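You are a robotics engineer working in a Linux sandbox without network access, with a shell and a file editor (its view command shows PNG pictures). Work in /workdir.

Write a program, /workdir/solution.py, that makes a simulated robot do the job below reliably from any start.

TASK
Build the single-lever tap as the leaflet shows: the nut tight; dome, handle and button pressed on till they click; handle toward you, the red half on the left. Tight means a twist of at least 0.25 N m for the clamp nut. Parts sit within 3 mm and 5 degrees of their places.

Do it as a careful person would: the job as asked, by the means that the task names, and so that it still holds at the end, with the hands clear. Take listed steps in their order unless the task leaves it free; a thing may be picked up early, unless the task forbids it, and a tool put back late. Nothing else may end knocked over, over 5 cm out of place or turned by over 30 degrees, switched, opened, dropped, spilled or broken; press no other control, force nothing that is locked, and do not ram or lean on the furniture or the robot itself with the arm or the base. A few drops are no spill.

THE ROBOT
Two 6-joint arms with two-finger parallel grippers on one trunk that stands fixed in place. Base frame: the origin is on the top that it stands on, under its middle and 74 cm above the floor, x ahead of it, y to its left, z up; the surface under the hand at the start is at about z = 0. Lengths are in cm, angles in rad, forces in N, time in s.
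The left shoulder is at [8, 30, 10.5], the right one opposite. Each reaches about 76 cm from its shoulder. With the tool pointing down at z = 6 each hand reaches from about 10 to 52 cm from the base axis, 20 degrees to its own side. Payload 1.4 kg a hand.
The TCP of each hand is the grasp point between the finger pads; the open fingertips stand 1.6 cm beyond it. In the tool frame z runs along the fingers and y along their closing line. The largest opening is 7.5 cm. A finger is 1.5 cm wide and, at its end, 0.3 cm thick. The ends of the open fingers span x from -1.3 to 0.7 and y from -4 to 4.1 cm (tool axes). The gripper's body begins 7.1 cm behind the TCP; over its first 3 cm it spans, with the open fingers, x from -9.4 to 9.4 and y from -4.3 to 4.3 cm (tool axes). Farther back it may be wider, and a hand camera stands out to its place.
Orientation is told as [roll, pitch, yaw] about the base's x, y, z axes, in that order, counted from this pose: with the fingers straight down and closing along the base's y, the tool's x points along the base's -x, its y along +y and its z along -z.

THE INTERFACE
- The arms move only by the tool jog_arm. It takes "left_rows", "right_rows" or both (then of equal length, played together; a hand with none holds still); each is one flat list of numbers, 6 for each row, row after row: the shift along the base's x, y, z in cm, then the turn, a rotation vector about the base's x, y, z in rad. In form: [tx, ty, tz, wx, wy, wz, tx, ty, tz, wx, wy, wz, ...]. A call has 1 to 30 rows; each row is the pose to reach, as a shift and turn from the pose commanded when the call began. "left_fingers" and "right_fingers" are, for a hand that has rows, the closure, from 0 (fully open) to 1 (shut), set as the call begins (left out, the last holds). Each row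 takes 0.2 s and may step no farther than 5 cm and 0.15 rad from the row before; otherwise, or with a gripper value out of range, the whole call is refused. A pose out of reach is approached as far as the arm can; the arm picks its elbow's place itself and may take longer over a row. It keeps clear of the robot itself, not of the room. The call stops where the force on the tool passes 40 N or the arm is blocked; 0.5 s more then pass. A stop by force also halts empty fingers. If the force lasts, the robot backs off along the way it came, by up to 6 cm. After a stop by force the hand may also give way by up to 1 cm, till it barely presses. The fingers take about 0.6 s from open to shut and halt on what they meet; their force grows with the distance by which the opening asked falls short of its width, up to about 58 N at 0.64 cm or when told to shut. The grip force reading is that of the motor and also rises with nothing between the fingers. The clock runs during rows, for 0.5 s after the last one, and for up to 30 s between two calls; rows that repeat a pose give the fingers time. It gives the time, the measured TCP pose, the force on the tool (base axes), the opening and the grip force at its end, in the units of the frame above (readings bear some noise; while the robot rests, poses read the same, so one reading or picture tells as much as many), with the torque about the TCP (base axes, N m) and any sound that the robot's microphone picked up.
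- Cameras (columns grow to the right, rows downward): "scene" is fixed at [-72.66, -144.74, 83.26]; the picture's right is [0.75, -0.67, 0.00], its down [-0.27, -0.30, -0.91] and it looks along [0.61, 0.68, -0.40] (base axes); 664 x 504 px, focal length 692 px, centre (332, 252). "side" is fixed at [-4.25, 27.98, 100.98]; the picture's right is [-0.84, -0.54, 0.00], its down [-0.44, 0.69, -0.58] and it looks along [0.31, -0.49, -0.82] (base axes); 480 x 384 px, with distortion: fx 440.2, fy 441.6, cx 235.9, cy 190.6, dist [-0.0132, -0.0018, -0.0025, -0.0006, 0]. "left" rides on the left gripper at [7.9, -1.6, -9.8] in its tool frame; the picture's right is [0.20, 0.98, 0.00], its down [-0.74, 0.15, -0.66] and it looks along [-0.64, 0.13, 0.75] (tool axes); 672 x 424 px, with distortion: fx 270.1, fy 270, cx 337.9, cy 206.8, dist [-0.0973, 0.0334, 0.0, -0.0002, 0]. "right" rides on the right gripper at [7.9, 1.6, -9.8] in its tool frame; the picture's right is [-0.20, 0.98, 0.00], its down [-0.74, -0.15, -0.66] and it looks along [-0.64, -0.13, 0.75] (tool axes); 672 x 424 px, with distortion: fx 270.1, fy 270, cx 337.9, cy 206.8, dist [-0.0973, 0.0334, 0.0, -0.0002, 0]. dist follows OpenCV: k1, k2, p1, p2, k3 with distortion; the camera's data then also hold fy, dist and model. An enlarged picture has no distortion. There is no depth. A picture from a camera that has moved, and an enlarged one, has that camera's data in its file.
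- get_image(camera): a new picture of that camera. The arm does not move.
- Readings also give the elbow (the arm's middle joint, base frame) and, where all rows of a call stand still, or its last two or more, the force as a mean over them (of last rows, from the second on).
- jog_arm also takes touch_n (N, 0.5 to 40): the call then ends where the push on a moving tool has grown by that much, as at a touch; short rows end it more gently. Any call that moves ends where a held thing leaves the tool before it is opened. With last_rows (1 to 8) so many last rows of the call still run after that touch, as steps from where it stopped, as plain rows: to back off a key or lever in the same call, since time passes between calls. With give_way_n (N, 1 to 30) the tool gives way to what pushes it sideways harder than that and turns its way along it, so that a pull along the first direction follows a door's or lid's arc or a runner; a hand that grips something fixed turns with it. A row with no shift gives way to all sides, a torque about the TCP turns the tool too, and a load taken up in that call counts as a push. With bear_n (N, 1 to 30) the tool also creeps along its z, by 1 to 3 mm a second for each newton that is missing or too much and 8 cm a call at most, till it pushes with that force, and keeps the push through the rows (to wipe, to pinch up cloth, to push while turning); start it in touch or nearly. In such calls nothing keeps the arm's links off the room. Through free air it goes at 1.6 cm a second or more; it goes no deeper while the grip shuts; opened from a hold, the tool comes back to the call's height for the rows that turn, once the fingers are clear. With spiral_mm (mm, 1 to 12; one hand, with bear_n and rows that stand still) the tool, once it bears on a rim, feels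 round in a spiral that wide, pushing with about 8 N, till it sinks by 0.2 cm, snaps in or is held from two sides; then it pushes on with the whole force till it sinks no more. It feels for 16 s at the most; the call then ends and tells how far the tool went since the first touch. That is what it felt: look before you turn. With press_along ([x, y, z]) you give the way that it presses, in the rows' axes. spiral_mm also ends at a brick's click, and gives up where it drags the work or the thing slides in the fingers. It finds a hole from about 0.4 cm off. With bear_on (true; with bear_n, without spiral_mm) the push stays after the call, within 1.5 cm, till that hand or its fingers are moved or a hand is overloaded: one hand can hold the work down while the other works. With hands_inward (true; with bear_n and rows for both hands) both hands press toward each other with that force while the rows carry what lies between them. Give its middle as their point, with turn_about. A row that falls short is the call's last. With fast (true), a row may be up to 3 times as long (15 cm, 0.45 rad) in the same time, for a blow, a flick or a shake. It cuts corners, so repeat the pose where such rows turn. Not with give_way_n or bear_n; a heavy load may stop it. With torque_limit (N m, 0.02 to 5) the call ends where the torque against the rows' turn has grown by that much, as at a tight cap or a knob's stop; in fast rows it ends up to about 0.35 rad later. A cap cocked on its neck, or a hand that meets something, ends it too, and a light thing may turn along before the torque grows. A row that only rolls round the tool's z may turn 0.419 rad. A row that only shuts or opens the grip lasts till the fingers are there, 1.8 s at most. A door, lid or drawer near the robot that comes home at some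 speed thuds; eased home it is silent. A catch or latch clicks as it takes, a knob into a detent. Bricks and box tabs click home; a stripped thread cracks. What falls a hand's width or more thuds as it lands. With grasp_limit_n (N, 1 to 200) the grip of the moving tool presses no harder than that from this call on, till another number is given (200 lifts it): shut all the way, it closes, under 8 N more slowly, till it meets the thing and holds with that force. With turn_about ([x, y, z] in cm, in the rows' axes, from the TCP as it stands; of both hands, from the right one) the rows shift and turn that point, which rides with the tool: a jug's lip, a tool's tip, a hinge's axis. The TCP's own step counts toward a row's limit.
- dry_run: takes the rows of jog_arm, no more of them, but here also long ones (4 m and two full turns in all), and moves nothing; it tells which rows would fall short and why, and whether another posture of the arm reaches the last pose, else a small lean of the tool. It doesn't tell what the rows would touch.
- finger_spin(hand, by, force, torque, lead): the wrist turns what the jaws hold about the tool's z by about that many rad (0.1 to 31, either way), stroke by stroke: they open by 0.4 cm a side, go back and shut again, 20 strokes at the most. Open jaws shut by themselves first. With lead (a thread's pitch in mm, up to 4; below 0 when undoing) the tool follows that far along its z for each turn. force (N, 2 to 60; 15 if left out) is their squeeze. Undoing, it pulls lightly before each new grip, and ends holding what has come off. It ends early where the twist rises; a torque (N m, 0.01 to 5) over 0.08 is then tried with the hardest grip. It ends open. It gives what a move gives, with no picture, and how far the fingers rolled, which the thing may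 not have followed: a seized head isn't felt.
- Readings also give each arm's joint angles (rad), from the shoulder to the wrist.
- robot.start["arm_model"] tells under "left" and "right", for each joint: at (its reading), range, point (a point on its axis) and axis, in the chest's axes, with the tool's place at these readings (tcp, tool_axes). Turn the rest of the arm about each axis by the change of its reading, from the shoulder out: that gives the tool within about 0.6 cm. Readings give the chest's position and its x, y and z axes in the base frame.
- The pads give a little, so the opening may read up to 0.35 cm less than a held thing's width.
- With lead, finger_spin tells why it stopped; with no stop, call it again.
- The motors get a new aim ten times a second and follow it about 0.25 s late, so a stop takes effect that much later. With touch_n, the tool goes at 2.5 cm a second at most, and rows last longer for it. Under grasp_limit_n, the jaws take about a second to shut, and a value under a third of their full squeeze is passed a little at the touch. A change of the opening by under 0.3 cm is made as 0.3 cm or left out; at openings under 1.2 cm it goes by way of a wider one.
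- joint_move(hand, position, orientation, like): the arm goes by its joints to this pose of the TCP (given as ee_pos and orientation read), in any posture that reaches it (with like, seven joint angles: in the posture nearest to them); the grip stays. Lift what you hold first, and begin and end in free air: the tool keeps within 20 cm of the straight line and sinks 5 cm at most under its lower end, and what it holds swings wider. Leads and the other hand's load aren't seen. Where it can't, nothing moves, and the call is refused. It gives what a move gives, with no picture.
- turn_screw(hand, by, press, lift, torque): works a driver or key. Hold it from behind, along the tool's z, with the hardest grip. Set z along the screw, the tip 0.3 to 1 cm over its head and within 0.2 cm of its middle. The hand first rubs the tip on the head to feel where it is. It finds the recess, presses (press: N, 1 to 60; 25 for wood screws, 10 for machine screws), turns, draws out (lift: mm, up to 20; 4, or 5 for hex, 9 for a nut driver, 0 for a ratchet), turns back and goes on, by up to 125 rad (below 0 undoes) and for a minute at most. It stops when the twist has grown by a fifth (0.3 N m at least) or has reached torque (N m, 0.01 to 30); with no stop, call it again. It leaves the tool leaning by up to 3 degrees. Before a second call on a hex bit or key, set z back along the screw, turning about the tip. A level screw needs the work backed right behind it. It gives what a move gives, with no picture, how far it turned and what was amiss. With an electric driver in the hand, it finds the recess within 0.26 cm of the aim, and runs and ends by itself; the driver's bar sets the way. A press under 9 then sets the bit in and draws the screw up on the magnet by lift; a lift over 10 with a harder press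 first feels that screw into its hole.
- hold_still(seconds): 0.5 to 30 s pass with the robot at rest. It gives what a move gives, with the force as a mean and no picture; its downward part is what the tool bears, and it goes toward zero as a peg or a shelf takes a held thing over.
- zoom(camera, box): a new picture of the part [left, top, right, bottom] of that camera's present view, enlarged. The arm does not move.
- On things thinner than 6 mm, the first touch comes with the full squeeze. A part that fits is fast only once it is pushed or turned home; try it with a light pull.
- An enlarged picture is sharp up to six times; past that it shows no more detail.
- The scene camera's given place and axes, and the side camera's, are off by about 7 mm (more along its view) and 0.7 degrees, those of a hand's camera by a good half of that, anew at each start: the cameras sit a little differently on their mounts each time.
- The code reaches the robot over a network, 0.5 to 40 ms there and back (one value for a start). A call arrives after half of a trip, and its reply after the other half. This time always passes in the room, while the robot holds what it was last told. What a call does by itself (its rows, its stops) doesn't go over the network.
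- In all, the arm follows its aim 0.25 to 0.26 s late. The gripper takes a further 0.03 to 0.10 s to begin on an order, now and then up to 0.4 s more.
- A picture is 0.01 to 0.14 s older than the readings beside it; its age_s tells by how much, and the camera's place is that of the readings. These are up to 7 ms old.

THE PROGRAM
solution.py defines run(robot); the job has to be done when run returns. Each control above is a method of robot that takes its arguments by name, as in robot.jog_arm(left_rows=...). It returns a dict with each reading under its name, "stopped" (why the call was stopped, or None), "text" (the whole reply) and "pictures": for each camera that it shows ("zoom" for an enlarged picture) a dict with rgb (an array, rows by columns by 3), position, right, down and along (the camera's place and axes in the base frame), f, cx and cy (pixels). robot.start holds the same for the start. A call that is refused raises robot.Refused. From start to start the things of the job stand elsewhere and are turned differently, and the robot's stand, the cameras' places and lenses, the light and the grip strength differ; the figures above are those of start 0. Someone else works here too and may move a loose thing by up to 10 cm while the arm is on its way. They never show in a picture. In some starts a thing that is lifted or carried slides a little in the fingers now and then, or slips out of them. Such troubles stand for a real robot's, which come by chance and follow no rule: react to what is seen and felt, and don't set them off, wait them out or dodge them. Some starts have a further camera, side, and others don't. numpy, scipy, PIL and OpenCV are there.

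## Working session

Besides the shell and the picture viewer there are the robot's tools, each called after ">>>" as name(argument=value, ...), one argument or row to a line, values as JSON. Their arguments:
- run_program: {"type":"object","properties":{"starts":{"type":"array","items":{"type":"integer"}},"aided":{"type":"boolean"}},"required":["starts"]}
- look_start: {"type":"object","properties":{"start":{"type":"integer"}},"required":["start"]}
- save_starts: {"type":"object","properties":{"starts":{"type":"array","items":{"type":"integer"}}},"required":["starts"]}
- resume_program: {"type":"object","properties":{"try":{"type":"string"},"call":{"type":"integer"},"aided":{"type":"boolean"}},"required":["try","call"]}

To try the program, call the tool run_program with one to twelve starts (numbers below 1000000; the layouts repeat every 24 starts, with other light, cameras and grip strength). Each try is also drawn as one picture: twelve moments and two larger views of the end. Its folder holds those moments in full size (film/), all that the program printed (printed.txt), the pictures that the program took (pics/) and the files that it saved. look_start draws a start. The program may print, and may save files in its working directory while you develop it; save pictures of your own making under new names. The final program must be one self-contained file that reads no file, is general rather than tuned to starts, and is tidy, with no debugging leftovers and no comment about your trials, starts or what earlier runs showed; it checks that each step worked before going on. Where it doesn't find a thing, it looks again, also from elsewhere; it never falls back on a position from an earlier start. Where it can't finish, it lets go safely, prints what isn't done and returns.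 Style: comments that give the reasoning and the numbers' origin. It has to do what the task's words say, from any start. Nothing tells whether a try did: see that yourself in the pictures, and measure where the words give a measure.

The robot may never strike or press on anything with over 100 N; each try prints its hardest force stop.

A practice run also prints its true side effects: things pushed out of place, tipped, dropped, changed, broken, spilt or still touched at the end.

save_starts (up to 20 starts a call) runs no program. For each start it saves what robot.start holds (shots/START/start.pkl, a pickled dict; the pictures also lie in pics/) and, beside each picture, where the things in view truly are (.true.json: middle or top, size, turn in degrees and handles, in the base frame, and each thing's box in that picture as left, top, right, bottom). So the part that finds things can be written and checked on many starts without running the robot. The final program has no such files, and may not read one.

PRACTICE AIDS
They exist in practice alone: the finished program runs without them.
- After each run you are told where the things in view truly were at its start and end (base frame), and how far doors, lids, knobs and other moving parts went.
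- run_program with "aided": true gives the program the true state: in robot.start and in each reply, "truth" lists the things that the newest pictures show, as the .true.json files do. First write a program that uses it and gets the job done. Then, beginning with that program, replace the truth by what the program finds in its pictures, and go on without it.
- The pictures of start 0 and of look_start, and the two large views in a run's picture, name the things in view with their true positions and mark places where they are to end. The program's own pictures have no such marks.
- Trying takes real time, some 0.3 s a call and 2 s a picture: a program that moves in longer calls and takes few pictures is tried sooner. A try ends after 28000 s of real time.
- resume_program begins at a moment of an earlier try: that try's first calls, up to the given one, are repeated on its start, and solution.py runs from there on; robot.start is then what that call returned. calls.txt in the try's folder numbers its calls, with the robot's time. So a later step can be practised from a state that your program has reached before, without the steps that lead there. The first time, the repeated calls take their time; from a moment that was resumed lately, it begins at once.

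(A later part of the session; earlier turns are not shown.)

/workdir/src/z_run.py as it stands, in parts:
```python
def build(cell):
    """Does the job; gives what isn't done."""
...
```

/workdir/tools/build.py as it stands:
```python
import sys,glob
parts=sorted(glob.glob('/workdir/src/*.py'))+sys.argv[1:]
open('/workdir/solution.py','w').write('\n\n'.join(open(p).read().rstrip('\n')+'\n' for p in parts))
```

>>> run_program(
  starts=[9,0,2,6],
  aided=true,
)

```text
start 9: the program ran to its end; ended at 814 s after 473 calls; force stops 0; side effects: none; picture: runs/019_start9/film.png
truly, at the start (base frame, cm): base ring middle [46.7, 13.2, 0.6], turned -161.0 degrees; glide ring middle [41.0, 53.4, 1.8], turned -12.0 degrees; tap spout middle [55.7, 31.9, 5.8], turned 152.0 degrees; glide ring middle [39.0, 44.6, 1.8], turned -12.0 degrees; tap cartridge middle [22.3, 28.7, 3.0], turned 20.0 degrees; clamp nut middle [22.6, -4.4, 1.3], turned -67.0 degrees; dome cover middle [35.4, -0.6, 1.8], turned 173.0 degrees; tap handle middle [27.7, 8.6, 1.7], turned 68.0 degrees; red and blue button middle [41.0, 7.1, 0.5], turned -89.0 degrees; ribbed board middle [40.0, 49.0, 0.8], turned -102.0 degrees; single-lever tap leaflet middle [60.5, 1.7, 13.3], turned -135.0 degrees; peg board middle [55.2, 30.9, 2.9], turned -118.0 degrees
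truly, at the end (base frame, cm): base ring middle [36.5, 19.5, 2.3], turned -172.0 degrees; glide ring middle [36.4, 19.4, 8.3], turned -74.0 degrees; tap spout middle [31.1, 24.9, 7.7], turned -136.0 degrees; glide ring middle [36.4, 19.5, 3.1], turned -52.0 degrees; tap cartridge middle [36.3, 19.6, 11.0], turned -136.0 degrees; clamp nut middle [36.4, 19.4, 10.5], turned -14.0 degrees; dome cover middle [36.4, 19.4, 10.4], turned -159.0 degrees; tap handle middle [34.1, 21.6, 14.4], turned -133.0 degrees; red and blue button middle [36.4, 19.5, 15.2], turned -135.0 degrees; ribbed board middle [40.0, 48.7, 0.8], turned -102.0 degrees
nut: stopped in row 7 (left hand): the held thing left the tool; the commanded pose is now the measured one
nut: the nut isn't where it was
spout: the spout doesn't show on the tap
The tap is built.

start 0: the program ran to its end; ended at 237 s after 129 calls; force stops 0; side effects: none; picture: runs/019_start0/film.png
truly, at the start (base frame, cm): base ring middle [28.4, -24.1, 0.6], turned -95.0 degrees; glide ring middle [18.0, 5.1, 1.8], turned -12.0 degrees; tap spout middle [48.3, 15.0, 2.0], turned 94.0 degrees; glide ring middle [16.1, -3.7, 1.8], turned -12.0 degrees; tap cartridge middle [57.5, -49.3, 3.0], turned 61.0 degrees; clamp nut middle [22.6, -35.9, 1.3], turned -31.0 degrees; dome cover middle [25.8, -64.2, 1.8], turned 6.0 degrees; tap handle middle [27.0, -46.1, 1.7], turned 131.0 degrees; red and blue button middle [41.3, -34.2, 0.5], turned -99.0 degrees; single-lever tap leaflet middle [60.0, -20.2, 13.3], turned -88.0 degrees; peg board middle [41.2, 4.9, 2.9], turned -96.0 degrees; ribbed board middle [17.0, 0.7, 0.8], turned -102.0 degrees
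truly, at the end (base frame, cm): base ring middle [37.0, -25.4, 2.4], turned -67.0 degrees; glide ring middle [18.0, 5.1, 1.8], turned -12.0 degrees; tap spout middle [14.3, -21.6, 2.0], turned 91.0 degrees; glide ring middle [37.0, -25.5, 3.1], turned -75.0 degrees; tap cartridge middle [57.5, -49.3, 3.0], turned 61.0 degrees; clamp nut middle [22.6, -35.9, 1.3], turned -31.0 degrees; dome cover middle [25.8, -64.2, 1.8], turned 6.0 degrees; tap handle middle [27.0, -46.1, 1.7], turned 131.0 degrees; red and blue button middle [41.3, -34.2, 0.5], turned -99.0 degrees
base ring: the fingers met something on their way to the base ring
base ring: the fingers met something on their way to the base ring
spout: no place from which to see the spout
spout: no place from which to see the spout
spout: no place from which to see the spout
spout: no place from which to see the spout
spout: no place from which to see the spout
spout: no place from which to see the spout
spout: no place from which to see the spout
spout: no place from which to see the spout
Not done: the spout isn't fitted; the glide ring isn't fitted; the cartridge isn't fitted; the nut isn't fitted; the dome isn't fitted; the handle isn't fitted; the button isn't fitted.

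start 2: the program ran to its end; ended at 916 s after 517 calls; force stops 0; side effects: none; picture: runs/019_start2/film.png
truly, at the start (base frame, cm): base ring middle [25.0, 32.8, 0.6], turned -165.0 degrees; glide ring middle [50.7, 51.9, 1.8], turned -25.0 degrees; tap spout middle [64.7, 36.3, 5.8], turned 145.0 degrees; glide ring middle [46.8, 43.8, 1.8], turned -25.0 degrees; tap cartridge middle [30.0, -9.3, 3.0], turned 42.0 degrees; clamp nut middle [38.3, 8.0, 1.3], turned -78.0 degrees; dome cover middle [21.2, 16.6, 1.8], turned 29.0 degrees; tap handle middle [50.3, 21.9, 1.7], turned -174.0 degrees; red and blue button middle [24.0, -0.9, 0.5], turned -22.0 degrees; ribbed board middle [48.7, 47.8, 0.8], turned -115.0 degrees; peg board middle [64.1, 35.4, 2.9], turned -125.0 degrees; single-lever tap leaflet middle [56.2, 0.8, 13.3], turned -137.0 degrees
truly, at the end (base frame, cm): base ring middle [36.4, 19.5, 2.3], turned 136.0 degrees; glide ring middle [36.4, 19.4, 8.3], turned -37.0 degrees; tap spout middle [31.1, 24.9, 7.7], turned -136.0 degrees; glide ring middle [36.5, 19.4, 3.1], turned -58.0 degrees; tap cartridge middle [36.3, 19.5, 11.0], turned -135.0 degrees; clamp nut middle [36.4, 19.4, 10.5], turned -71.0 degrees; dome cover middle [36.4, 19.4, 10.4], turned 28.0 degrees; tap handle middle [34.3, 21.7, 14.4], turned -137.0 degrees; red and blue button middle [36.4, 19.4, 15.2], turned -137.0 degrees; ribbed board middle [48.0, 48.2, 0.8], turned -108.0 degrees
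glide ring: the fingers met something on their way to the glide ring
The tap is built.

start 6: the program ran to its end; ended at 877 s after 492 calls; force stops 0; side effects: none; picture: runs/019_start6/film.png
truly, at the start (base frame, cm): base ring middle [26.6, 37.3, 0.6], turned 148.0 degrees; glide ring middle [33.1, 58.0, 1.8], turned -6.0 degrees; tap spout middle [21.1, 57.1, 2.6], turned -178.0 degrees; glide ring middle [32.1, 49.0, 1.8], turned -6.0 degrees; tap cartridge middle [14.4, 1.3, 3.0], turned 159.0 degrees; clamp nut middle [25.7, 19.0, 1.3], turned -61.0 degrees; dome cover middle [30.1, -10.7, 1.8], turned -155.0 degrees; tap handle middle [47.5, 21.8, 1.7], turned -73.0 degrees; red and blue button middle [41.6, -7.2, 0.5], turned 12.0 degrees; peg board middle [44.0, 54.5, 2.9], turned -90.0 degrees; ribbed board middle [32.6, 53.5, 0.8], turned -96.0 degrees; single-lever tap leaflet middle [66.2, 12.8, 13.3], turned -91.0 degrees
truly, at the end (base frame, cm): base ring middle [37.0, 24.5, 2.3], turned 118.0 degrees; glide ring middle [37.0, 24.4, 8.3], turned -44.0 degrees; tap spout middle [29.4, 24.5, 7.7], turned -90.0 degrees; glide ring middle [37.0, 24.5, 3.1], turned -59.0 degrees; tap cartridge middle [36.9, 24.5, 11.0], turned -89.0 degrees; clamp nut middle [37.0, 24.5, 10.5], turned -18.0 degrees; dome cover middle [37.0, 24.5, 10.4], turned -106.0 degrees; tap handle middle [33.9, 24.4, 14.4], turned -89.0 degrees; red and blue button middle [37.0, 24.5, 15.2], turned -89.0 degrees; ribbed board middle [31.9, 53.4, 0.8], turned -88.0 degrees; peg board middle [44.0, 54.5, 2.9], turned -90.0 degrees
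button: the fingers met something on their way to the button
button: the fingers met something on their way to the button
The tap is built.
```

View /workdir/runs/019_start9/film.png

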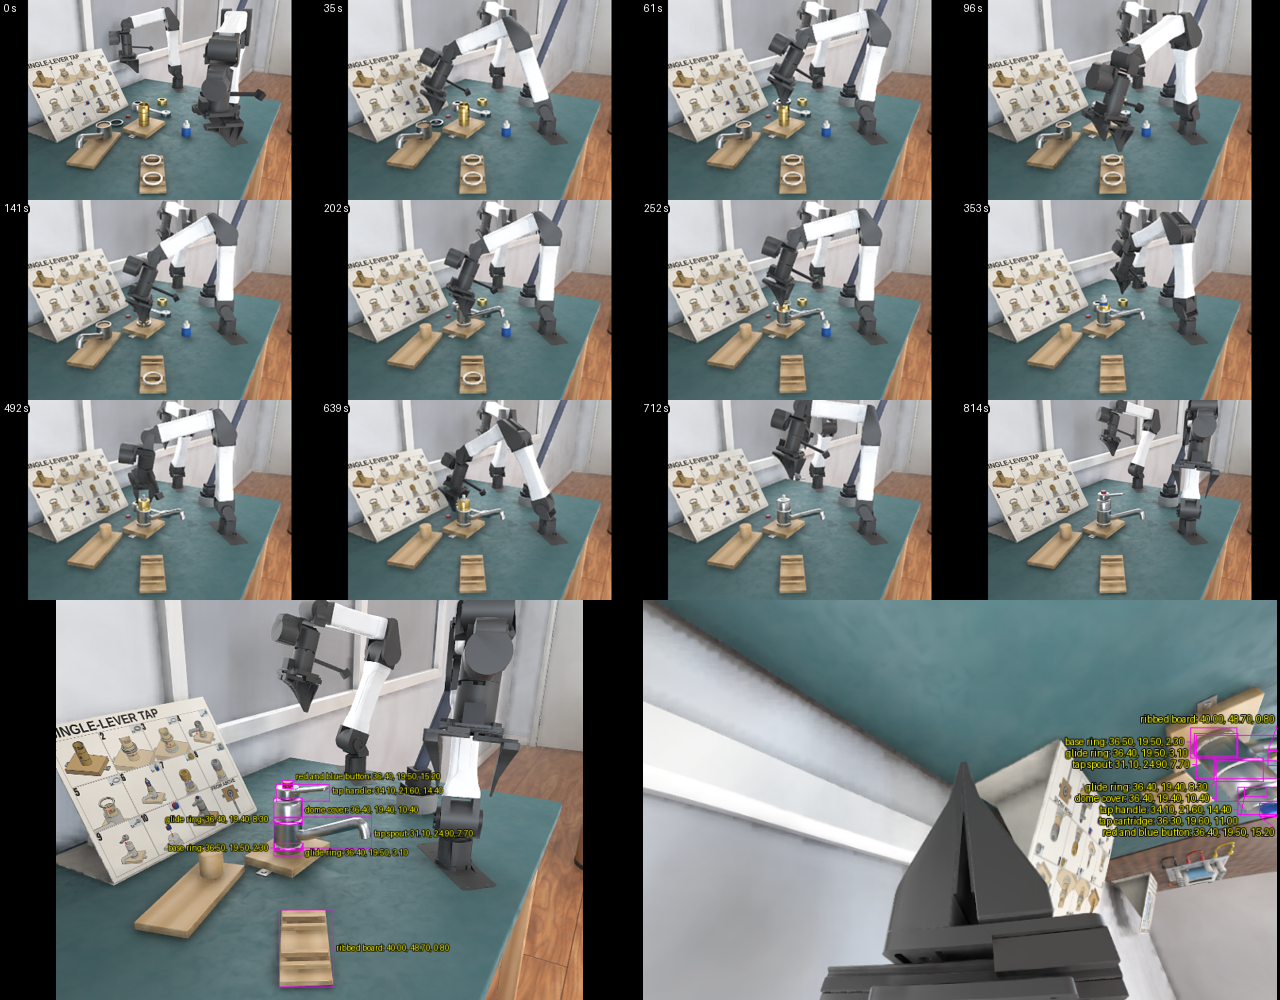

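```bash
cd /workdir
grep -v " fit \|TRUE" runs/019_start0/out.txt | cut -c1-190 | sed -n 1,110p
```

```text
[3 6s]    offers peg board ['0.82/0.84 off 1']
[4 6s]    offers spout ['0.74/0.88 off 1', '0.49/0.78 off 15']
[6 6s] SCAN left [ 0.01 -0.4   1.73  1.51  1.57  0.  ] missing ['base ring', 'glide ring', 'cartridge', 'nut', 'dome', 'handle', 'button', 'ribbed board', 'leaflet', 'glide ring'] o4
[7 6s]    offers tap ['0.81/0.73 off 0', '0.41/0.55 off 0']
[9 6s]    offers base ring ['0.83/0.92 off 0']
[10 6s]    offers cartridge ['0.73/0.72 off 1', '0.76/0.69 off 1']
[12 6s]    offers nut ['0.63/0.75 off 0']
[13 6s]    offers dome ['0.84/0.79 off 1']
[14 6s]    offers handle ['0.77/0.93 off 0']
[15 6s]    offers button ['0.92/0.89 off 0']
[16 6s] SCAN right [ 0.   -0.4   1.75  1.5   1.57  0.  ] missing ['glide ring', 'ribbed board', 'glide ring'] o14
[16 6s] SURVEY ['base ring', 'glide ring']
[18 13s] SCAN right [-0.   -0.24  1.83  1.53  1.57 -0.  ] missing ['glide ring', 'ribbed board', 'glide ring'] o15
[20 16s]    offers ribbed board ['0.93/0.85 off 0', '0.56/0.66 off 2']
[22 16s]    offers glide ring ['0.77/0.88 off 0', '0.75/0.82 off 0']
[24 16s] SCAN right [ 0.59 -0.24  1.84  1.53  1.57 -0.01] missing [] o20
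[24 16s] CHECKPOINT p1 call 24
[24 16s] ===== advance base ring
[24 16s] plan base ring right cost 1.2 final lean 0.36 open 7.5 at [ 28.58 -24.35] target [ 0.    0.    1.8  -3.14]
[24 16s] plan base ring right cost 1.2 final lean 0.36 open 7.5 at [ 28.58 -24.35] target [ 0.    0.    1.8  -3.14]
[26 23s] view base ring right [ 23.87 -27.72  15.51] lean 0.34
[27 23s] SCAN right [ 0.11 -0.48  2.06  1.24  1.43 -0.41] missing [] o21
[28 23s] located base ring off 0.01 [ 28.61 -24.29   0.  ]
[28 23s] plan base ring right cost 1.2 final lean 0.36 open 7.5 at [ 28.61 -24.29] target [ 0.    0.    1.8  -3.14]
[28 23s] GRIP base ring right cost 1.2 final lean 0.36 open 7.5 at [ 28.61 -24.29] target [ 0.    0.    1.8  -3.14]
[30 29s]   steady [ 0.02  0.02 -0.03 -0.04  0.12  0.12]
[31 29s] located base ring off 0.12 [ 28.5  -24.36  -0.01]
[32 32s]   steady [ 0.06 -0.02  0.03  0.08 -0.02  0.04]
[33 35s]   steady [ 0.19 -0.07  0.49 -0.27 -1.   -0.44]
[34 37s] SETBACK the fingers met something on their way to the base ring
[34 37s] plan base ring right cost 1.6 final lean 0.24 open 7.5 at [ 28.5  -24.36] target [ 0.    0.    1.8  -2.62]
[34 37s] plan base ring right cost 1.6 final lean 0.36 open 7.5 at [ 28.5  -24.36] target [-0.    0.    1.8  -2.62]
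[35 39s] view base ring right [ 23.07 -24.56  15.34] lean 0.36
[36 39s] SCAN right [ 0.36 -0.49  2.08  1.23  1.71  0.39] missing [] o24
[37 39s] located base ring off 0.00 [ 28.59 -24.32   0.  ]
[37 39s] plan base ring right cost 1.3 final lean 0.36 open 7.5 at [ 28.59 -24.32] target [ 0.    0.    1.8  -3.14]
[37 39s] GRIP base ring right cost 1.3 final lean 0.36 open 7.5 at [ 28.59 -24.32] target [ 0.    0.    1.8  -3.14]
[39 44s]   steady [ 0.03 -0.05  0.05 -0.04 -0.14 -0.2 ]
[40 44s] located base ring off 0.07 [ 28.52 -24.33  -0.  ]
[41 48s]   steady [-0.08 -0.02 -0.05  0.02 -0.01  0.09]
[42 51s]   steady [ 0.09 -0.01  0.5  -0.19 -0.76 -0.07]
[43 53s] SETBACK the fingers met something on their way to the base ring
[43 53s] plan base ring right cost 1.9 final lean 0.36 open 7.5 at [ 28.52 -24.33] target [-0.    0.    1.8  -2.62]
[43 53s] plan base ring right cost 2.0 final lean 0.48 open 7.5 at [ 28.52 -24.33] target [ 0.    0.    1.8  -2.88]
[44 55s] view base ring right [ 23.56 -28.98  13.56] lean 0.09
[45 55s] SCAN right [ 0.17 -0.31  2.04  1.34  1.51 -0.68] missing [] o27
[46 55s] located base ring off 0.02 [ 28.6  -24.31   0.01]
[46 55s] plan base ring right cost 2.0 final lean 0.48 open 7.5 at [ 28.6  -24.31] target [ 0.    0.    1.8  -2.62]
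[46 55s] GRIP base ring right cost 2.0 final lean 0.48 open 7.5 at [ 28.6  -24.31] target [ 0.    0.    1.8  -2.62]
[48 63s]   steady [-0.1   0.02 -0.06 -0.03  0.08  0.21]
[49 63s] located base ring off 0.09 [ 28.54 -24.38  -0.  ]
[50 66s]   steady [-0.03 -0.04 -0.05 -0.02  0.06 -0.02]
[51 69s]   steady [ 0.03 -0.03  0.04  0.01 -0.2  -0.09]
[52 71s] gripped True 5.62 58.3 [ 0.34 -0.33  2.56  0.5   1.81  0.5 ] [ 0.03 -0.01  0.04 -0.03 -0.31  0.03]
[53 74s]   steady [-0.07  0.   -0.    0.11  0.09 -0.23]
[54 74s] APPROACH base ring
[56 78s]   see z 14.52 [ 0.07  0.05 -0.04 -0.37  0.11] F [-2.2, -0.4, -1.5] M [-0.02, 0.01, 0.03] op 5.62
[57 81s]   steady [-0.07  0.04 -0.06  0.11  0.45  0.13]
[58 81s]   see z 11.73 [-0.12  0.1   0.11  0.61  0.17] F [-0.3, 0.3, -0.6] M [-0.01, 0.03, 0.02] op 5.62
[58 81s] done approach True
[58 81s] SLIDE_ON base ring 10.3
[59 84s]   steady [ 0.05 -0.04 -0.01 -0.08 -0.36 -0.04]
[60 84s]   see z 10.72 [ 0.09 -0.09 -0.07 -0.37 -0.15] F [0.7, -0.5, -1.0] M [0.0, -0.04, -0.02] op 5.62
[61 86s]   steady [ 0.01 -0.06 -0.01 -0.1   0.11  0.01]
[62 86s]   see z 10.71 [-0.04 -0.05 -0.08  0.34 -0.17] F [0.6, -0.4, -0.1] M [0.02, -0.01, 0.02] op 5.62
[63 90s]   play to 10.20 F 4 turn 0.00: z 9.48 [-0.07 -0.06 -0.07  1.01  0.27] F [1.3, -0.1, -0.4] M [0.01, -0.02, 0.0] op 5.62
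[64 92s]   play to 7.98 F 0 turn 0.00: z 8.07 [-0.04  0.11  0.26 -0.09 -0.3 ] F [-0.8, 0.2, -0.3] M [-0.03, 0.02, 0.02] op 5.62
[65 94s]   play to 6.57 F 0 turn 0.00: z 6.74 [-0.05  0.01  0.12 -0.   -0.02] F [0.6, 0.7, 0.9] M [0.0, 0.02, -0.01] op 5.62
[66 96s]   play to 5.24 F 0 turn 0.00: z 5.34 [ 0.01  0.03  0.23 -0.03  0.04] F [0.1, 0.1, -0.1] M [-0.04, 0.01, -0.05] op 5.62
[67 98s]   play to 3.84 F 0 turn 0.00: z 3.92 [-0.01  0.03  0.11  0.05 -0.02] F [-1.3, 1.0, -1.1] M [-0.04, -0.01, 0.01] op 5.62
[68 99s]   play to 3.00 F 0 turn 0.00: z 3.07 [ 0.02  0.04  0.14 -0.06 -0.19] F [0.0, -1.1, -0.1] M [-0.03, 0.01, 0.05] op 5.62
[68 99s] done slide_on True
[68 99s] LET_GO base ring [ 37.25 -25.65   3.07]
[71 106s] view base ring right [ 32.15 -30.13   8.31] lean 0.60
[72 106s] inspected base ring True [   0.03   -0.05    1.81   -0.5    -0.07 -148.93]
[72 106s] RESULT advance base ring True setbacks 2 cpu 14
[72 106s] CHECKPOINT p2 call 72
[72 106s] ===== advance glide ring
[72 106s] plan glide ring right cost 1.5 final lean 0.36 open 7.3 at [16.35 -3.65] target [ 0.   -0.    2.9   2.88]
[72 106s] plan glide ring right cost 1.5 final lean 0.36 open 7.3 at [16.35 -3.65] target [ 0.   -0.    2.9   2.88]
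[73 112s] view glide ring right [13.37 -8.14 16.84] lean 0.37
[74 112s] SCAN right [ 1.28 -0.3   1.91  1.2   1.7   0.36] missing [] o42
[75 112s] located glide ring off 0.05 [16.49 -3.84  1.61]
[75 112s] plan glide ring right cost 1.5 final lean 0.36 open 7.3 at [16.49 -3.84] target [0.   0.   2.9  2.09]
[75 112s] GRIP glide ring right cost 1.5 final lean 0.36 open 7.3 at [16.49 -3.84] target [0.   0.   2.9  2.09]
[77 118s]   steady [ 0.11  0.05  0.1   0.3   0.17 -0.22]
[78 118s] located glide ring off 0.13 [16.36 -3.83  1.62]
[79 121s]   steady [ 0.01  0.02  0.08  0.08 -0.23  0.35]
[80 124s]   steady [ 0.    0.02  0.03  0.16 -0.04  0.12]
[81 126s] gripped True 5.21 58.8 [ 1.17 -0.07  2.29  0.57  1.48 -0.19] [ 0.    0.02  0.04  0.14 -0.14  0.37]
[82 129s]   steady [ 0.02  0.02  0.02  0.1  -0.1   0.25]
[83 129s] APPROACH glide ring
[85 133s]   see z 14.55 [-0.03  0.27 -0.02 -0.2   0.4 ] F [-0.9, 0.8, -0.9] M [-0.02, -0.03, 0.03] op 5.21
[86 136s]   steady [-0.02 -0.04 -0.07 -0.06  0.2   0.02]
[87 136s]   see z 11.71 [-0.01 -0.11 -0.01  0.1  -0.03] F [-0.8, -0.1, -0.6] M [0.0, 0.03, -0.02] op 5.21
[87 136s] done approach True
[87 136s] SLIDE_ON glide ring 10.3
[88 139s]   steady [-0.01 -0.02  0.05 -0.03 -0.21 -0.06]
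[89 139s]   see z 10.77 [ 0.01  0.02  0.   -0.25 -0.02] F [0.0, -0.3, 0.0] M [-0.03, -0.01, -0.03] op 5.21
[90 143s]   play to 10.20 F 4 turn 0.00: z 9.55 [-0.07  0.1  -0.19  0.76  0.13] F [2.7, 0.3, 0.9] M [0.0, -0.01, 0.05] op 5.21
[91 144s]   play to 8.05 F 0 turn 0.00: z 8.23 [-0.02  0.03  0.01 -0.02  0.02] F [0.7, -0.6, 1.3] M [0.01, 0.03, 0.02] op 5.21
[92 146s]   play to 6.73 F 0 turn 0.00: z 6.88 [ 0.05  0.07  0.14 -0.1  -0.11] F [0.0, 0.3, 0.4] M [0.03, -0.01, 0.03] op 5.21
[93 148s]   play to 5.38 F 0 turn 0.00: z 5.46 [ 0.    0.13  0.08 -0.12  0.04] F [-0.9, -1.1, -0.2] M [0.01, 0.03, -0.02] op 5.21
[94 150s]   play to 3.96 F 0 turn 0.00: z 4.03 [ 0.03 -0.   -0.03  0.08 -0.15] F [0.0, -0.4, -0.2] M [-0.01, 0.01, 0.01] op 5.21
[95 152s]   play to 3.25 F 0 turn 0.00: z 3.28 [ 0.    0.02 -0.01 -0.03  0.14] F [0.3, 0.7, -0.1] M [0.0, 0.01, -0.03] op 5.21
[95 152s] done slide_on True
[95 152s] LET_GO glide ring [ 37.33 -25.67   3.28]
[98 159s] view glide ring right [ 31.21 -28.39   8.72] lean 0.60
[99 159s] inspected glide ring True [ -0.01   0.01   2.87  -0.08   0.04 118.53]
[99 159s] RESULT advance glide ring True setbacks 0 cpu 17
```

```bash
cd /workdir && grep -v " fit \|TRUE" runs/019_start0/out.txt | cut -c1-190 | sed -n 112,160p; echo; grep -B7 "SETBACK the fingers met" runs/019_start[26]/out.txt | cut -c18-200; grep -B6 "SETBACK the fingers met" runs/019_start0/out.txt | grep "fit\|TRUE"
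```

```text
[99 159s] ===== advance spout
[99 159s] plan spout left cost 10.4 VIA lean 1.62 open 3.0 at [44.22 21.  ] target [  9.5  -14.32   2.75  -1.47]
[99 159s] plan spout left cost 10.4 VIA lean 1.62 open 3.0 at [44.22 21.  ] target [  9.5  -14.32   2.75  -1.47]
[101 171s] view spout left [46.36 17.76 15.14] lean 0.32
[102 171s] SCAN left [ 0.27  0.52  1.    1.34  1.35 -0.66] missing [] o57
[103 171s] located spout off 1.15 [43.2  22.14  2.18]
[103 171s] plan spout left cost 10.5 VIA lean 1.62 open 3.0 at [43.2  22.14] target [  9.5  -14.32   2.75  -1.47]
[103 171s] GRIP spout left cost 10.5 VIA lean 1.62 open 3.0 at [43.2  22.14] target [  9.5  -14.32   2.75  -1.47]
[105 178s]   steady [-0.03 -0.03  0.01  0.09  0.25 -0.1 ]
[106 178s] located spout off 0.80 [42.91 22.38  2.23]
[107 181s]   steady [ 0.01 -0.06  0.08 -0.04 -0.37  0.  ]
[108 181s] located spout off 0.32 [42.92 22.31  2.17]
[109 184s]   steady [ 0.    0.07 -0.2   0.06  0.37  0.04]
[110 186s]   steady [ 0.02 -0.08  0.05  0.01 -0.04 -0.09]
[111 190s]   steady [-0.13  0.07 -0.09  0.01 -0.05  0.02]
[112 192s]   steady [ 0.1  -0.12  0.18 -0.24 -0.09 -0.02]
[113 195s]   steady [-0.02  0.06 -0.07  0.17  0.01 -0.07]
[114 196s] gripped True 2.04 58.0 [ 0.26  0.66  1.36  0.87  1.13 -0.69] [-0.04  0.11 -0.06 -0.19  0.12  0.04]
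[115 200s]   steady [-0.18  0.15 -0.81  0.66  1.14 -0.13]
[116 200s] PUT_DOWN spout
[119 210s]   steady [ 0.09  0.59 -0.67  1.84 -0.79  0.09]
[120 213s]   steady [-0.04 -0.02  0.06  0.11 -0.19 -0.13]
[121 216s]   steady [-0.02  0.15  0.05 -0.04 -0.17  0.1 ]
[122 219s]   steady [-0.13  0.06  0.54 -0.34  0.11  0.  ]
[122 219s] LET_GO spout [  9.37 -14.26   3.55]
[125 223s] plan spout left cost 4.7 VIA lean 1.23 open 3.9 at [  9.37 -14.26] target [28.    6.8   0.94 -1.57]
[125 223s] plan spout left cost 4.7 VIA lean 1.23 open 3.9 at [  9.37 -14.26] target [28.    6.8   0.94 -1.57]
[126 228s] view spout left [ 15.79 -14.42  15.95] lean 0.60
[127 228s] SCAN left [ 1.3   0.35  1.3   0.9   1.31 -0.35] missing [] o64
[128 228s] located spout off 1.38 [  9.84 -13.78   3.12]
[128 228s] plan spout right cost 6.1 VIA lean 0.94 open 3.9 at [  9.84 -13.78] target [ 46.4  -46.38   0.94  -2.09]
[129 237s] SETBACK no place from which to see the spout
[129 237s] plan spout right cost 7.0 VIA lean 0.94 open 3.9 at [  9.84 -13.78] target [ 46.4  -46.38   0.94  -2.09]
[129 237s] plan spout right cost 6.7 VIA lean 0.94 open 3.9 at [  9.84 -13.78] target [ 46.4  -46.38   0.94  -2.09]
[129 237s] SETBACK no place from which to see the spout
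[129 237s] plan spout right cost 7.1 VIA lean 0.94 open 3.9 at [  9.84 -13.78] target [ 46.4  -46.38   0.94  -2.09]
[129 237s] plan spout right cost 7.2 VIA lean 0.94 open 3.9 at [  9.84 -13.78] target [ 46.4  -46.38   0.94  -2.09]
[129 237s] SETBACK no place from which to see the spout
[129 237s] plan spout right cost 8.0 VIA lean 0.94 open 3.9 at [  9.84 -13.78] target [ 46.4  -46.38   0.94  -2.09]
[129 237s] plan spout right cost 8.1 VIA lean 1.07 open 3.9 at [  9.84 -13.78] target [ 46.4  -46.38   0.94  -2.09]
[129 237s] SETBACK no place from which to see the spout
[129 237s] plan spout right cost 8.6 VIA lean 0.94 open 3.9 at [  9.84 -13.78] target [ 46.4  -46.38   0.94  -2.09]
[129 237s] plan spout right cost 9.2 VIA lean 0.94 open 3.9 at [  9.84 -13.78] target [ 46.4  -46.38   0.94  -2.09]
[129 237s] SETBACK no place from which to see the spout
[129 237s] plan spout right cost 8.9 VIA lean 1.07 open 3.9 at [  9.84 -13.78] target [ 46.4  -46.38   0.94  -2.09]
[129 237s] plan spout right cost 9.0 VIA lean 0.94 open 3.9 at [  9.84 -13.78] target [ 46.4  -46.38   0.94  -2.09]
[129 237s] SETBACK no place from which to see the spout
[129 237s] plan spout right cost 8.8 VIA lean 1.07 open 3.9 at [  9.84 -13.78] target [ 46.4  -46.38   0.94  -2.09]
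[129 237s] plan spout right cost 8.1 VIA lean 0.94 open 3.9 at [  9.84 -13.78] target [ 46.4  -46.38   0.94  -2.09]

ut.txt-[162 286s]   steady [ 0.04 -0.04  0.3   0.62 -0.52 -0.08]
ut.txt-[163 286s]    fit glide ring score 0.69 n 775 surprise 0 [ 0.03 -0.16  0.02  0.16  0.03  0.35] LOCATE o83
ut.txt-[163 286s] located glide ring off 0.16 [49.59 52.2   1.6 ]
ut.txt-[163 286s]    TRUE glide ring [49.5, 52.5, 1.8] yaw -19.0 tilt 0 [1.6, 2.0]
ut.txt-[163 286s]    TRUE glide ring [36.5, 19.4, 3.1] yaw -58.0 tilt 0 [2.9, 3.3]
ut.txt-[164 290s]   steady [-0.06  0.09  0.02  0.11  0.25  0.38]
ut.txt-[165 293s]   steady [ 0.15  0.08  0.4   0.31 -0.22 -0.  ]
ut.txt:[166 295s] SETBACK the fingers met something on their way to the glide ring

ut.txt-[433 756s]    fit button score 0.95 n 438 surprise 1 [ 0.08  0.01  0.07 -0.13  0.09 -0.08] LOCATE o173
ut.txt-[433 756s] located button off 0.07 [40.76 -7.09  0.01]
ut.txt-[433 756s]    TRUE red and blue button [41.6, -7.2, 0.5] yaw 12.0 tilt 0 [0.0, 1.0]
ut.txt-[434 760s]   steady [ 0.03  0.06 -0.35  0.37  0.28  0.  ]
ut.txt-[435 762s]   steady [-0.03  0.09  0.01  0.24  0.   -0.23]
ut.txt-[436 765s]   steady [-0.17 -0.08 -0.01 -0.01 -0.01 -0.25]
ut.txt-[437 768s]   steady [ 0.19  0.06  0.41 -0.27 -0.31  0.09]
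ut.txt:[438 770s] SETBACK the fingers met something on their way to the button

ut.txt-[443 780s]   steady [ 0.16  0.06  0.5  -0.34 -0.46  0.11]
ut.txt-[444 780s]    fit button score 0.96 n 446 surprise 0 [ 0.   -0.01  0.03 -0.08  0.07 -0.18] LOCATE o176
ut.txt-[444 780s] located button off 0.03 [40.73 -7.09  0.  ]
ut.txt-[444 780s]    TRUE red and blue button [41.6, -7.2, 0.5] yaw 12.0 tilt 0 [0.0, 1.0]
ut.txt-[445 783s]   steady [-0.04  0.01 -0.47  0.42  0.52  0.05]
ut.txt-[446 786s]   steady [ 0.05  0.12  0.05  0.08 -0.16  0.1 ]
ut.txt-[447 789s]   steady [ 0.03  0.01  0.38 -0.33 -0.07  0.13]
ut.txt:[448 791s] SETBACK the fingers met something on their way to the button
[31 29s]    fit base ring score 0.72 n 782 surprise 1 [-0.1  -0.08 -0.06  0.01 -0.13 -0.18] LOCATE o23
[31 29s]    TRUE base ring [28.4, -24.1, 0.6] yaw -95.0 tilt 0 [0.0, 1.1]
[40 44s]    fit base ring score 0.73 n 787 surprise 0 [-0.06 -0.02 -0.02 -0.   -0.18 -0.08] LOCATE o26
[40 44s]    TRUE base ring [28.4, -24.1, 0.6] yaw -95.0 tilt 0 [0.0, 1.1]
```

```bash
cd /workdir && grep -B12 -A45 "SETBACK stopped" runs/019_start9/out.txt | cut -c1-200; grep -B14 -A8 "SETBACK the spout" runs/019_start9/out.txt | cut -c1-200
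```

```text
[195 335s]    TRUE clamp nut [22.6, -4.4, 1.3] yaw -67.0 tilt 0 [0.0, 2.6]
[195 335s] plan nut left cost 1.3 final lean 0.48 open 6.5 at [22.18 -4.48] target [ 0.    0.    9.2  -1.57]
[195 335s] GRIP nut left cost 1.3 final lean 0.48 open 6.5 at [22.18 -4.48] target [ 0.    0.    9.2  -1.57]
[197 341s]   steady [ 0.1  -0.09  0.2   0.32  0.23 -0.26]
[198 341s]    fit nut score 0.86 n 522 surprise 23 [ 0.01  0.01  0.35 -0.53  0.16 -1.78] LOCATE o127
[198 341s] located nut off 0.05 [22.19 -4.43  0.05]
[198 341s]    TRUE clamp nut [22.6, -4.4, 1.3] yaw -67.0 tilt 0 [0.0, 2.6]
[199 344s]   steady [-0.    0.01  0.09 -0.09  0.05  0.06]
[200 347s]   steady [-0.11  0.02  0.07 -0.06  0.2  -0.08]
[201 350s]   steady [ 0.07  0.04 -0.01 -0.09 -0.14 -0.04]
[202 351s] gripped True 4.62 58.6 [1.14 0.21 2.03 0.39 1.59 0.07] [-0.01  0.02 -0.01  0.01 -0.08  0.02]
[203 353s]   TEXT jog_arm stopped in row 7 (left hand): the held thing left the tool; the commanded pose is now the measured one
[203 353s] SETBACK stopped in row 7 (left hand): the held thing left the tool; the commanded pose is now the measured one
[204 355s] SURVEY ['nut']
[206 358s]    offers nut ['0.75/0.53 off 1']
[207 358s]    fit nut score 0.91 n 607 surprise 4 [-0.11  0.21  0.2  -0.38  0.14  0.58] col 0.55 share 1.00 EX q 0.74 range 41 off 0.9 yaw 157 o128
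[207 358s] SCAN left [ 0.6  -0.23  1.83  1.53  1.57  0.  ] missing [] o129
[207 358s] plan nut left cost 1.9 final lean 0.48 open 6.5 at [22.06 -3.72] target [-0.    0.    9.2  -1.83]
[207 358s] plan nut left cost 1.6 final lean 0.48 open 6.5 at [22.06 -3.72] target [-0.    0.    9.2  -2.09]
[208 362s] view nut left [16.16 -2.04 13.75] lean 0.05
[209 362s] SCAN left [1.2  0.33 1.37 1.39 1.65 0.97] missing [] o130
[210 362s]    fit nut score 0.84 n 570 surprise 6 [-0.11 -0.    0.15 -0.34 -0.08  1.61] LOCATE o131
[210 362s] located nut off 0.11 [22.17 -3.73  0.03]
[210 362s]    TRUE clamp nut [22.4, -3.7, 1.3] yaw -67.0 tilt 0 [0.0, 2.6]
[210 362s] plan nut left cost 1.6 final lean 0.48 open 6.5 at [22.17 -3.73] target [ 0.    0.    9.2  -1.57]
[210 362s] GRIP nut left cost 1.6 final lean 0.48 open 6.5 at [22.17 -3.73] target [ 0.    0.    9.2  -1.57]
[212 368s]   steady [ 0.11 -0.01  0.03  0.04 -0.05  0.1 ]
[213 368s]    fit nut score 0.19 n 459 surprise 22 [ 0.   -3.73  0.07 -0.05 -0.06  0.3 ] LOCATE o132
[213 368s] SETBACK the nut isn't where it was
[213 368s] SURVEY ['nut']
[215 371s]    offers nut ['0.78/0.62 off 7']
[216 371s]    fit nut score 0.93 n 589 surprise 5 [-0.16  0.34  0.27 -0.37  0.14  1.04] col 0.60 share 1.00 EX q 0.78 range 47 off 6.7 yaw 158 o133
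[216 371s] SCAN left [ 0.6  -0.23  1.84  1.53  1.57  0.  ] missing [] o134
[216 371s] plan nut left cost 1.5 final lean 0.48 open 6.5 at [ 24.48 -10.83] target [-0.    0.    9.2  -1.83]
[216 371s] plan nut left cost 2.0 final lean 0.36 open 6.5 at [ 24.48 -10.83] target [-0.    0.    9.2  -1.31]
[217 375s] view nut left [20.29 -6.   13.62] lean 0.06
[218 375s] SCAN left [1.18 0.59 0.99 1.46 1.6  0.34] missing [] o135
[219 375s]    fit nut score 0.89 n 568 surprise 12 [-0.16  0.13  0.3  -0.62 -0.11  1.45] LOCATE o136
[219 375s] located nut off 0.29 [ 24.64 -10.87   0.03]
[219 375s]    TRUE clamp nut [24.9, -10.8, 1.3] yaw -64.0 tilt 0 [0.0, 2.6]
[219 375s] plan nut left cost 2.3 final lean 0.48 open 6.5 at [ 24.64 -10.87] target [-0.    0.    9.2  -1.05]
[219 375s] GRIP nut left cost 2.3 final lean 0.48 open 6.5 at [ 24.64 -10.87] target [-0.    0.    9.2  -1.05]
[221 381s]   steady [-0.1   0.07 -0.11  0.29  0.24  0.04]
[222 381s]    fit nut score 0.90 n 507 surprise 19 [-0.24 -0.    0.32 -0.62  0.33 -2.39] LOCATE o137
[222 381s] located nut off 0.22 [ 24.43 -10.8    0.04]
[222 381s]    TRUE clamp nut [24.9, -10.8, 1.3] yaw -64.0 tilt 0 [0.0, 2.6]
[223 384s]   steady [ 0.01  0.04  0.09 -0.25  0.06  0.08]
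[224 388s]   steady [ 0.03 -0.04  0.11 -0.16 -0.22 -0.13]
[225 389s] gripped True 4.62 58.6 [ 1.12  0.46  1.67  0.53  1.41 -0.27] [-0.   -0.02  0.11 -0.08 -0.09 -0.08]
[226 393s]   steady [-0.06  0.15 -0.27  0.48  0.32  0.  ]
[227 393s]    fit nut score 0.91 n 352 surprise 2 [-0.02 -0.    0.2  -0.27  0.31 -0.26]  o138
[227 393s]    TRUE clamp nut [24.8, -10.7, 6.0] yaw -64.0 tilt 1 [4.6, 7.3]
[227 393s] APPROACH nut
[229 396s]    fit nut score 0.97 n 352 surprise 0 [ 0.01 -0.   -0.01 -0.02  0.11 -0.04]  o139
[229 396s]    fit tap score 0.80 n 522 surprise 4 [ 0.    0.14  0.02  0.   -0.03  0.07]  o140
[229 396s]   see z 18.00 [ 0.08 -0.39  0.2  -0.01 -0.71] F [-1.0, -0.1, -1.9] M [-0.01, -0.03, -0.02] op 4.62
[230 400s]   steady [-0.09 -0.12  0.15  0.3  -0.21  0.01]
[231 400s]    fit nut score 0.95 n 352 surprise 0 [-0.02  0.    0.01  0.03 -0.02 -0.26]  o141
[464 800s]    fit tap score 0.93 n 401 surprise 2 [-0.03 -0.09  0.02  0.05 -0.13 -0.18]  o202
[464 800s]    fit spout score 0.47 n 130 surprise 0 [ 0.   -0.    0.05  0.43  0.06  0.07]  o203
[464 800s] inspected spout False [-0.07 -0.    3.35 -0.02  1.78  1.4 ]
[464 800s]    TRUE tap spout [31.1, 24.9, 7.7] yaw -136.0 tilt 2 [2.9, 12.5]
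[465 801s] view spout left [24.43 29.67 16.88] lean 0.35
[466 801s]    fit tap score 0.93 n 405 surprise 0 [ 0.01  0.02  0.01  0.02 -0.02  0.03]  o204
[466 801s]    fit spout score 0.49 n 134 surprise 0 [0.   0.   0.05 0.18 0.01 0.1 ]  o205
[466 801s] inspected spout False [-0.07 -0.    3.35 -0.02  1.78  1.4 ]
[466 801s]    TRUE tap spout [31.1, 24.9, 7.7] yaw -136.0 tilt 2 [2.9, 12.5]
[467 803s] view spout left [26.86 27.92 14.35] lean 0.36
[468 803s]    fit tap score 0.90 n 408 surprise 0 [ 0.    0.02 -0.02  0.02  0.01  0.04]  o206
[468 803s]    fit spout score 0.49 n 135 surprise 0 [ 0.01  0.    0.04  0.44  0.19 -0.01]  o207
[468 803s] inspected spout False [-0.07 -0.    3.35 -0.02  1.78  1.4 ]
[468 803s]    TRUE tap spout [31.1, 24.9, 7.7] yaw -136.0 tilt 2 [2.9, 12.5]
[468 803s] SETBACK the spout doesn't show on the tap
[469 805s] view spout left [24.51 29.7  16.65] lean 0.35
[470 805s]    fit tap score 0.91 n 409 surprise 0 [ 0.03  0.06  0.    0.04 -0.02  0.09]  o208
[470 805s]    fit spout score 0.52 n 129 surprise 0 [0.   0.   0.03 0.38 0.16 0.08]  o209
[470 805s] inspected spout True [-0.07 -0.    3.38 -0.19  1.4   1.48]
[470 805s]    TRUE tap spout [31.1, 24.9, 7.7] yaw -136.0 tilt 2 [2.9, 12.5]
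[470 805s] RESULT straighten spout True setbacks 1 cpu 58
[470 805s] CHECKPOINT p13 call 470
[470 805s] ===== straighten handle
```

```bash
cd /workdir && ls runs/019_start6 | grep -v "^o[0-9]" | head -30; sed -n 430,440p runs/019_start6/calls.txt | cut -c1-300; grep -v "TRUE\| fit " runs/019_start6/out.txt | sed -n '/advance button/,/APPROACH/p' | cut -c1-170
```

```text
calls.txt
ck_p1.pkl
ck_p10.pkl
ck_p11.pkl
ck_p12.pkl
ck_p13.pkl
ck_p2.pkl
ck_p3.pkl
ck_p4.pkl
ck_p5.pkl
ck_p6.pkl
ck_p7.pkl
ck_p8.pkl
ck_p9.pkl
film
film.png
out.txt
pics
printed.txt
solution.py
430 750.5 s zoom
431 753.5 s jog_arm
432 756.0 s jog_arm
433 756.0 s zoom
434 759.5 s jog_arm
435 762.0 s jog_arm
436 765.4 s jog_arm
437 767.9 s jog_arm
438 769.6 s jog_arm
439 774.0 s jog_arm
440 774.0 s get_image
[427 744s] ===== advance button
[427 744s] plan button left cost 4.9 final lean 0.72 open 3.8 at [40.83 -7.15] target [ 0.   0.  14.7 -0. ]
[427 744s] plan button left cost 4.9 final lean 0.72 open 3.8 at [40.83 -7.15] target [ 0.   0.  14.7 -0. ]
[428 750s] view button left [36.36 -4.97 14.76] lean 0.33
[429 750s] SCAN left [0.88 0.77 0.65 1.43 1.78 0.63] missing [] o171
[430 750s] located button off 0.07 [40.69 -7.11  0.01]
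[430 750s] plan button left cost 4.9 final lean 0.72 open 3.8 at [40.69 -7.11] target [ 0.   0.  14.7 -0. ]
[430 750s] GRIP button left cost 4.9 final lean 0.72 open 3.8 at [40.69 -7.11] target [ 0.   0.  14.7 -0. ]
[432 756s]   steady [ 0.05 -0.06  0.33  0.02 -0.58 -0.02]
[433 756s] located button off 0.07 [40.76 -7.09  0.01]
[434 760s]   steady [ 0.03  0.06 -0.35  0.37  0.28  0.  ]
[435 762s]   steady [-0.03  0.09  0.01  0.24  0.   -0.23]
[436 765s]   steady [-0.17 -0.08 -0.01 -0.01 -0.01 -0.25]
[437 768s]   steady [ 0.19  0.06  0.41 -0.27 -0.31  0.09]
[438 770s] SETBACK the fingers met something on their way to the button
[438 770s] plan button left cost 5.5 final lean 0.72 open 3.8 at [40.76 -7.09] target [ 0.   0.  14.7 -0. ]
[438 770s] plan button left cost 4.9 final lean 0.72 open 3.8 at [40.76 -7.09] target [ 0.   0.  14.7 -0. ]
[439 774s] view button left [33.1  -6.22 12.89] lean 0.58
[440 774s] SCAN left [1.05 0.59 1.05 1.22 2.11 1.06] missing [] o174
[441 774s] located button off 0.20 [40.72 -7.09  0.03]
[441 774s] plan button left cost 5.3 final lean 0.72 open 3.8 at [40.72 -7.09] target [ 0.   0.  14.7 -0. ]
[441 774s] GRIP button left cost 5.3 final lean 0.72 open 3.8 at [40.72 -7.09] target [ 0.   0.  14.7 -0. ]
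[443 780s]   steady [ 0.16  0.06  0.5  -0.34 -0.46  0.11]
[444 780s] located button off 0.03 [40.73 -7.09  0.  ]
[445 783s]   steady [-0.04  0.01 -0.47  0.42  0.52  0.05]
[446 786s]   steady [ 0.05  0.12  0.05  0.08 -0.16  0.1 ]
[447 789s]   steady [ 0.03  0.01  0.38 -0.33 -0.07  0.13]
[448 791s] SETBACK the fingers met something on their way to the button
[448 791s] plan button left cost 6.2 final lean 0.72 open 3.8 at [40.73 -7.09] target [ 0.   0.  14.7 -0. ]
[448 791s] plan button left cost 5.8 final lean 0.82 open 3.8 at [40.73 -7.09] target [ 0.   0.  14.7  0. ]
[449 796s] view button left [36.05 -4.92 14.42] lean 0.31
[450 796s] SCAN left [0.88 0.78 0.64 1.45 1.78 0.63] missing [] o177
[451 796s] located button off 0.15 [40.65 -7.01 -0.  ]
[451 796s] plan button left cost 5.6 final lean 0.72 open 3.8 at [40.65 -7.01] target [ 0.   0.  14.7 -0. ]
[451 796s] GRIP button left cost 5.6 final lean 0.72 open 3.8 at [40.65 -7.01] target [ 0.   0.  14.7 -0. ]
[453 802s]   steady [ 0.06  0.06  0.26 -0.26 -0.22 -0.06]
[454 802s] located button off 0.12 [40.77 -7.04  0.01]
[455 806s]   steady [ 0.06 -0.08  0.23 -0.26 -0.08  0.1 ]
[456 808s]   steady [-0.13  0.02 -0.31  0.31  0.29  0.02]
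[457 811s]   steady [-0.02  0.09 -0.21  0.28  0.16 -0.18]
[458 814s]   steady [ 0.01 -0.02  0.29 -0.22 -0.16 -0.02]
[459 817s]   steady [ 0.02 -0.16  0.25 -0.22 -0.16 -0.14]
[460 819s]   steady [ 0.02  0.11 -0.    0.    0.05  0.25]
[461 821s] gripped True 1.87 57.1 [0.98 0.93 0.93 1.14 2.29 1.47] [-0.01  0.05 -0.04  0.02 -0.14  0.27]
[462 824s]   steady [ 0.01  0.15 -0.26  0.21  0.14  0.17]
[463 824s] APPROACH button
[487 868s] RESULT advance button True setbacks 2 cpu 75
[487 868s] CHECKPOINT p12 call 487
[487 868s] ===== straighten spout
[488 871s] view spout left [21.83 26.72 18.89] lean 0.58
[489 871s] inspected spout True [-0.08 -0.    3.39 -0.04  1.39 -0.58]
[489 871s] RESULT straighten spout True setbacks 0 cpu 76
[489 871s] CHECKPOINT p13 call 489
[489 871s] ===== straighten handle
[490 874s] view handle left [29.18 26.11 22.83] lean 0.57
[491 874s] inspected handle True [-0.   -0.   12.73 -0.1  -0.1   1.32]
[491 874s] RESULT straighten handle True setbacks 0 cpu 77
[492 877s] END
```

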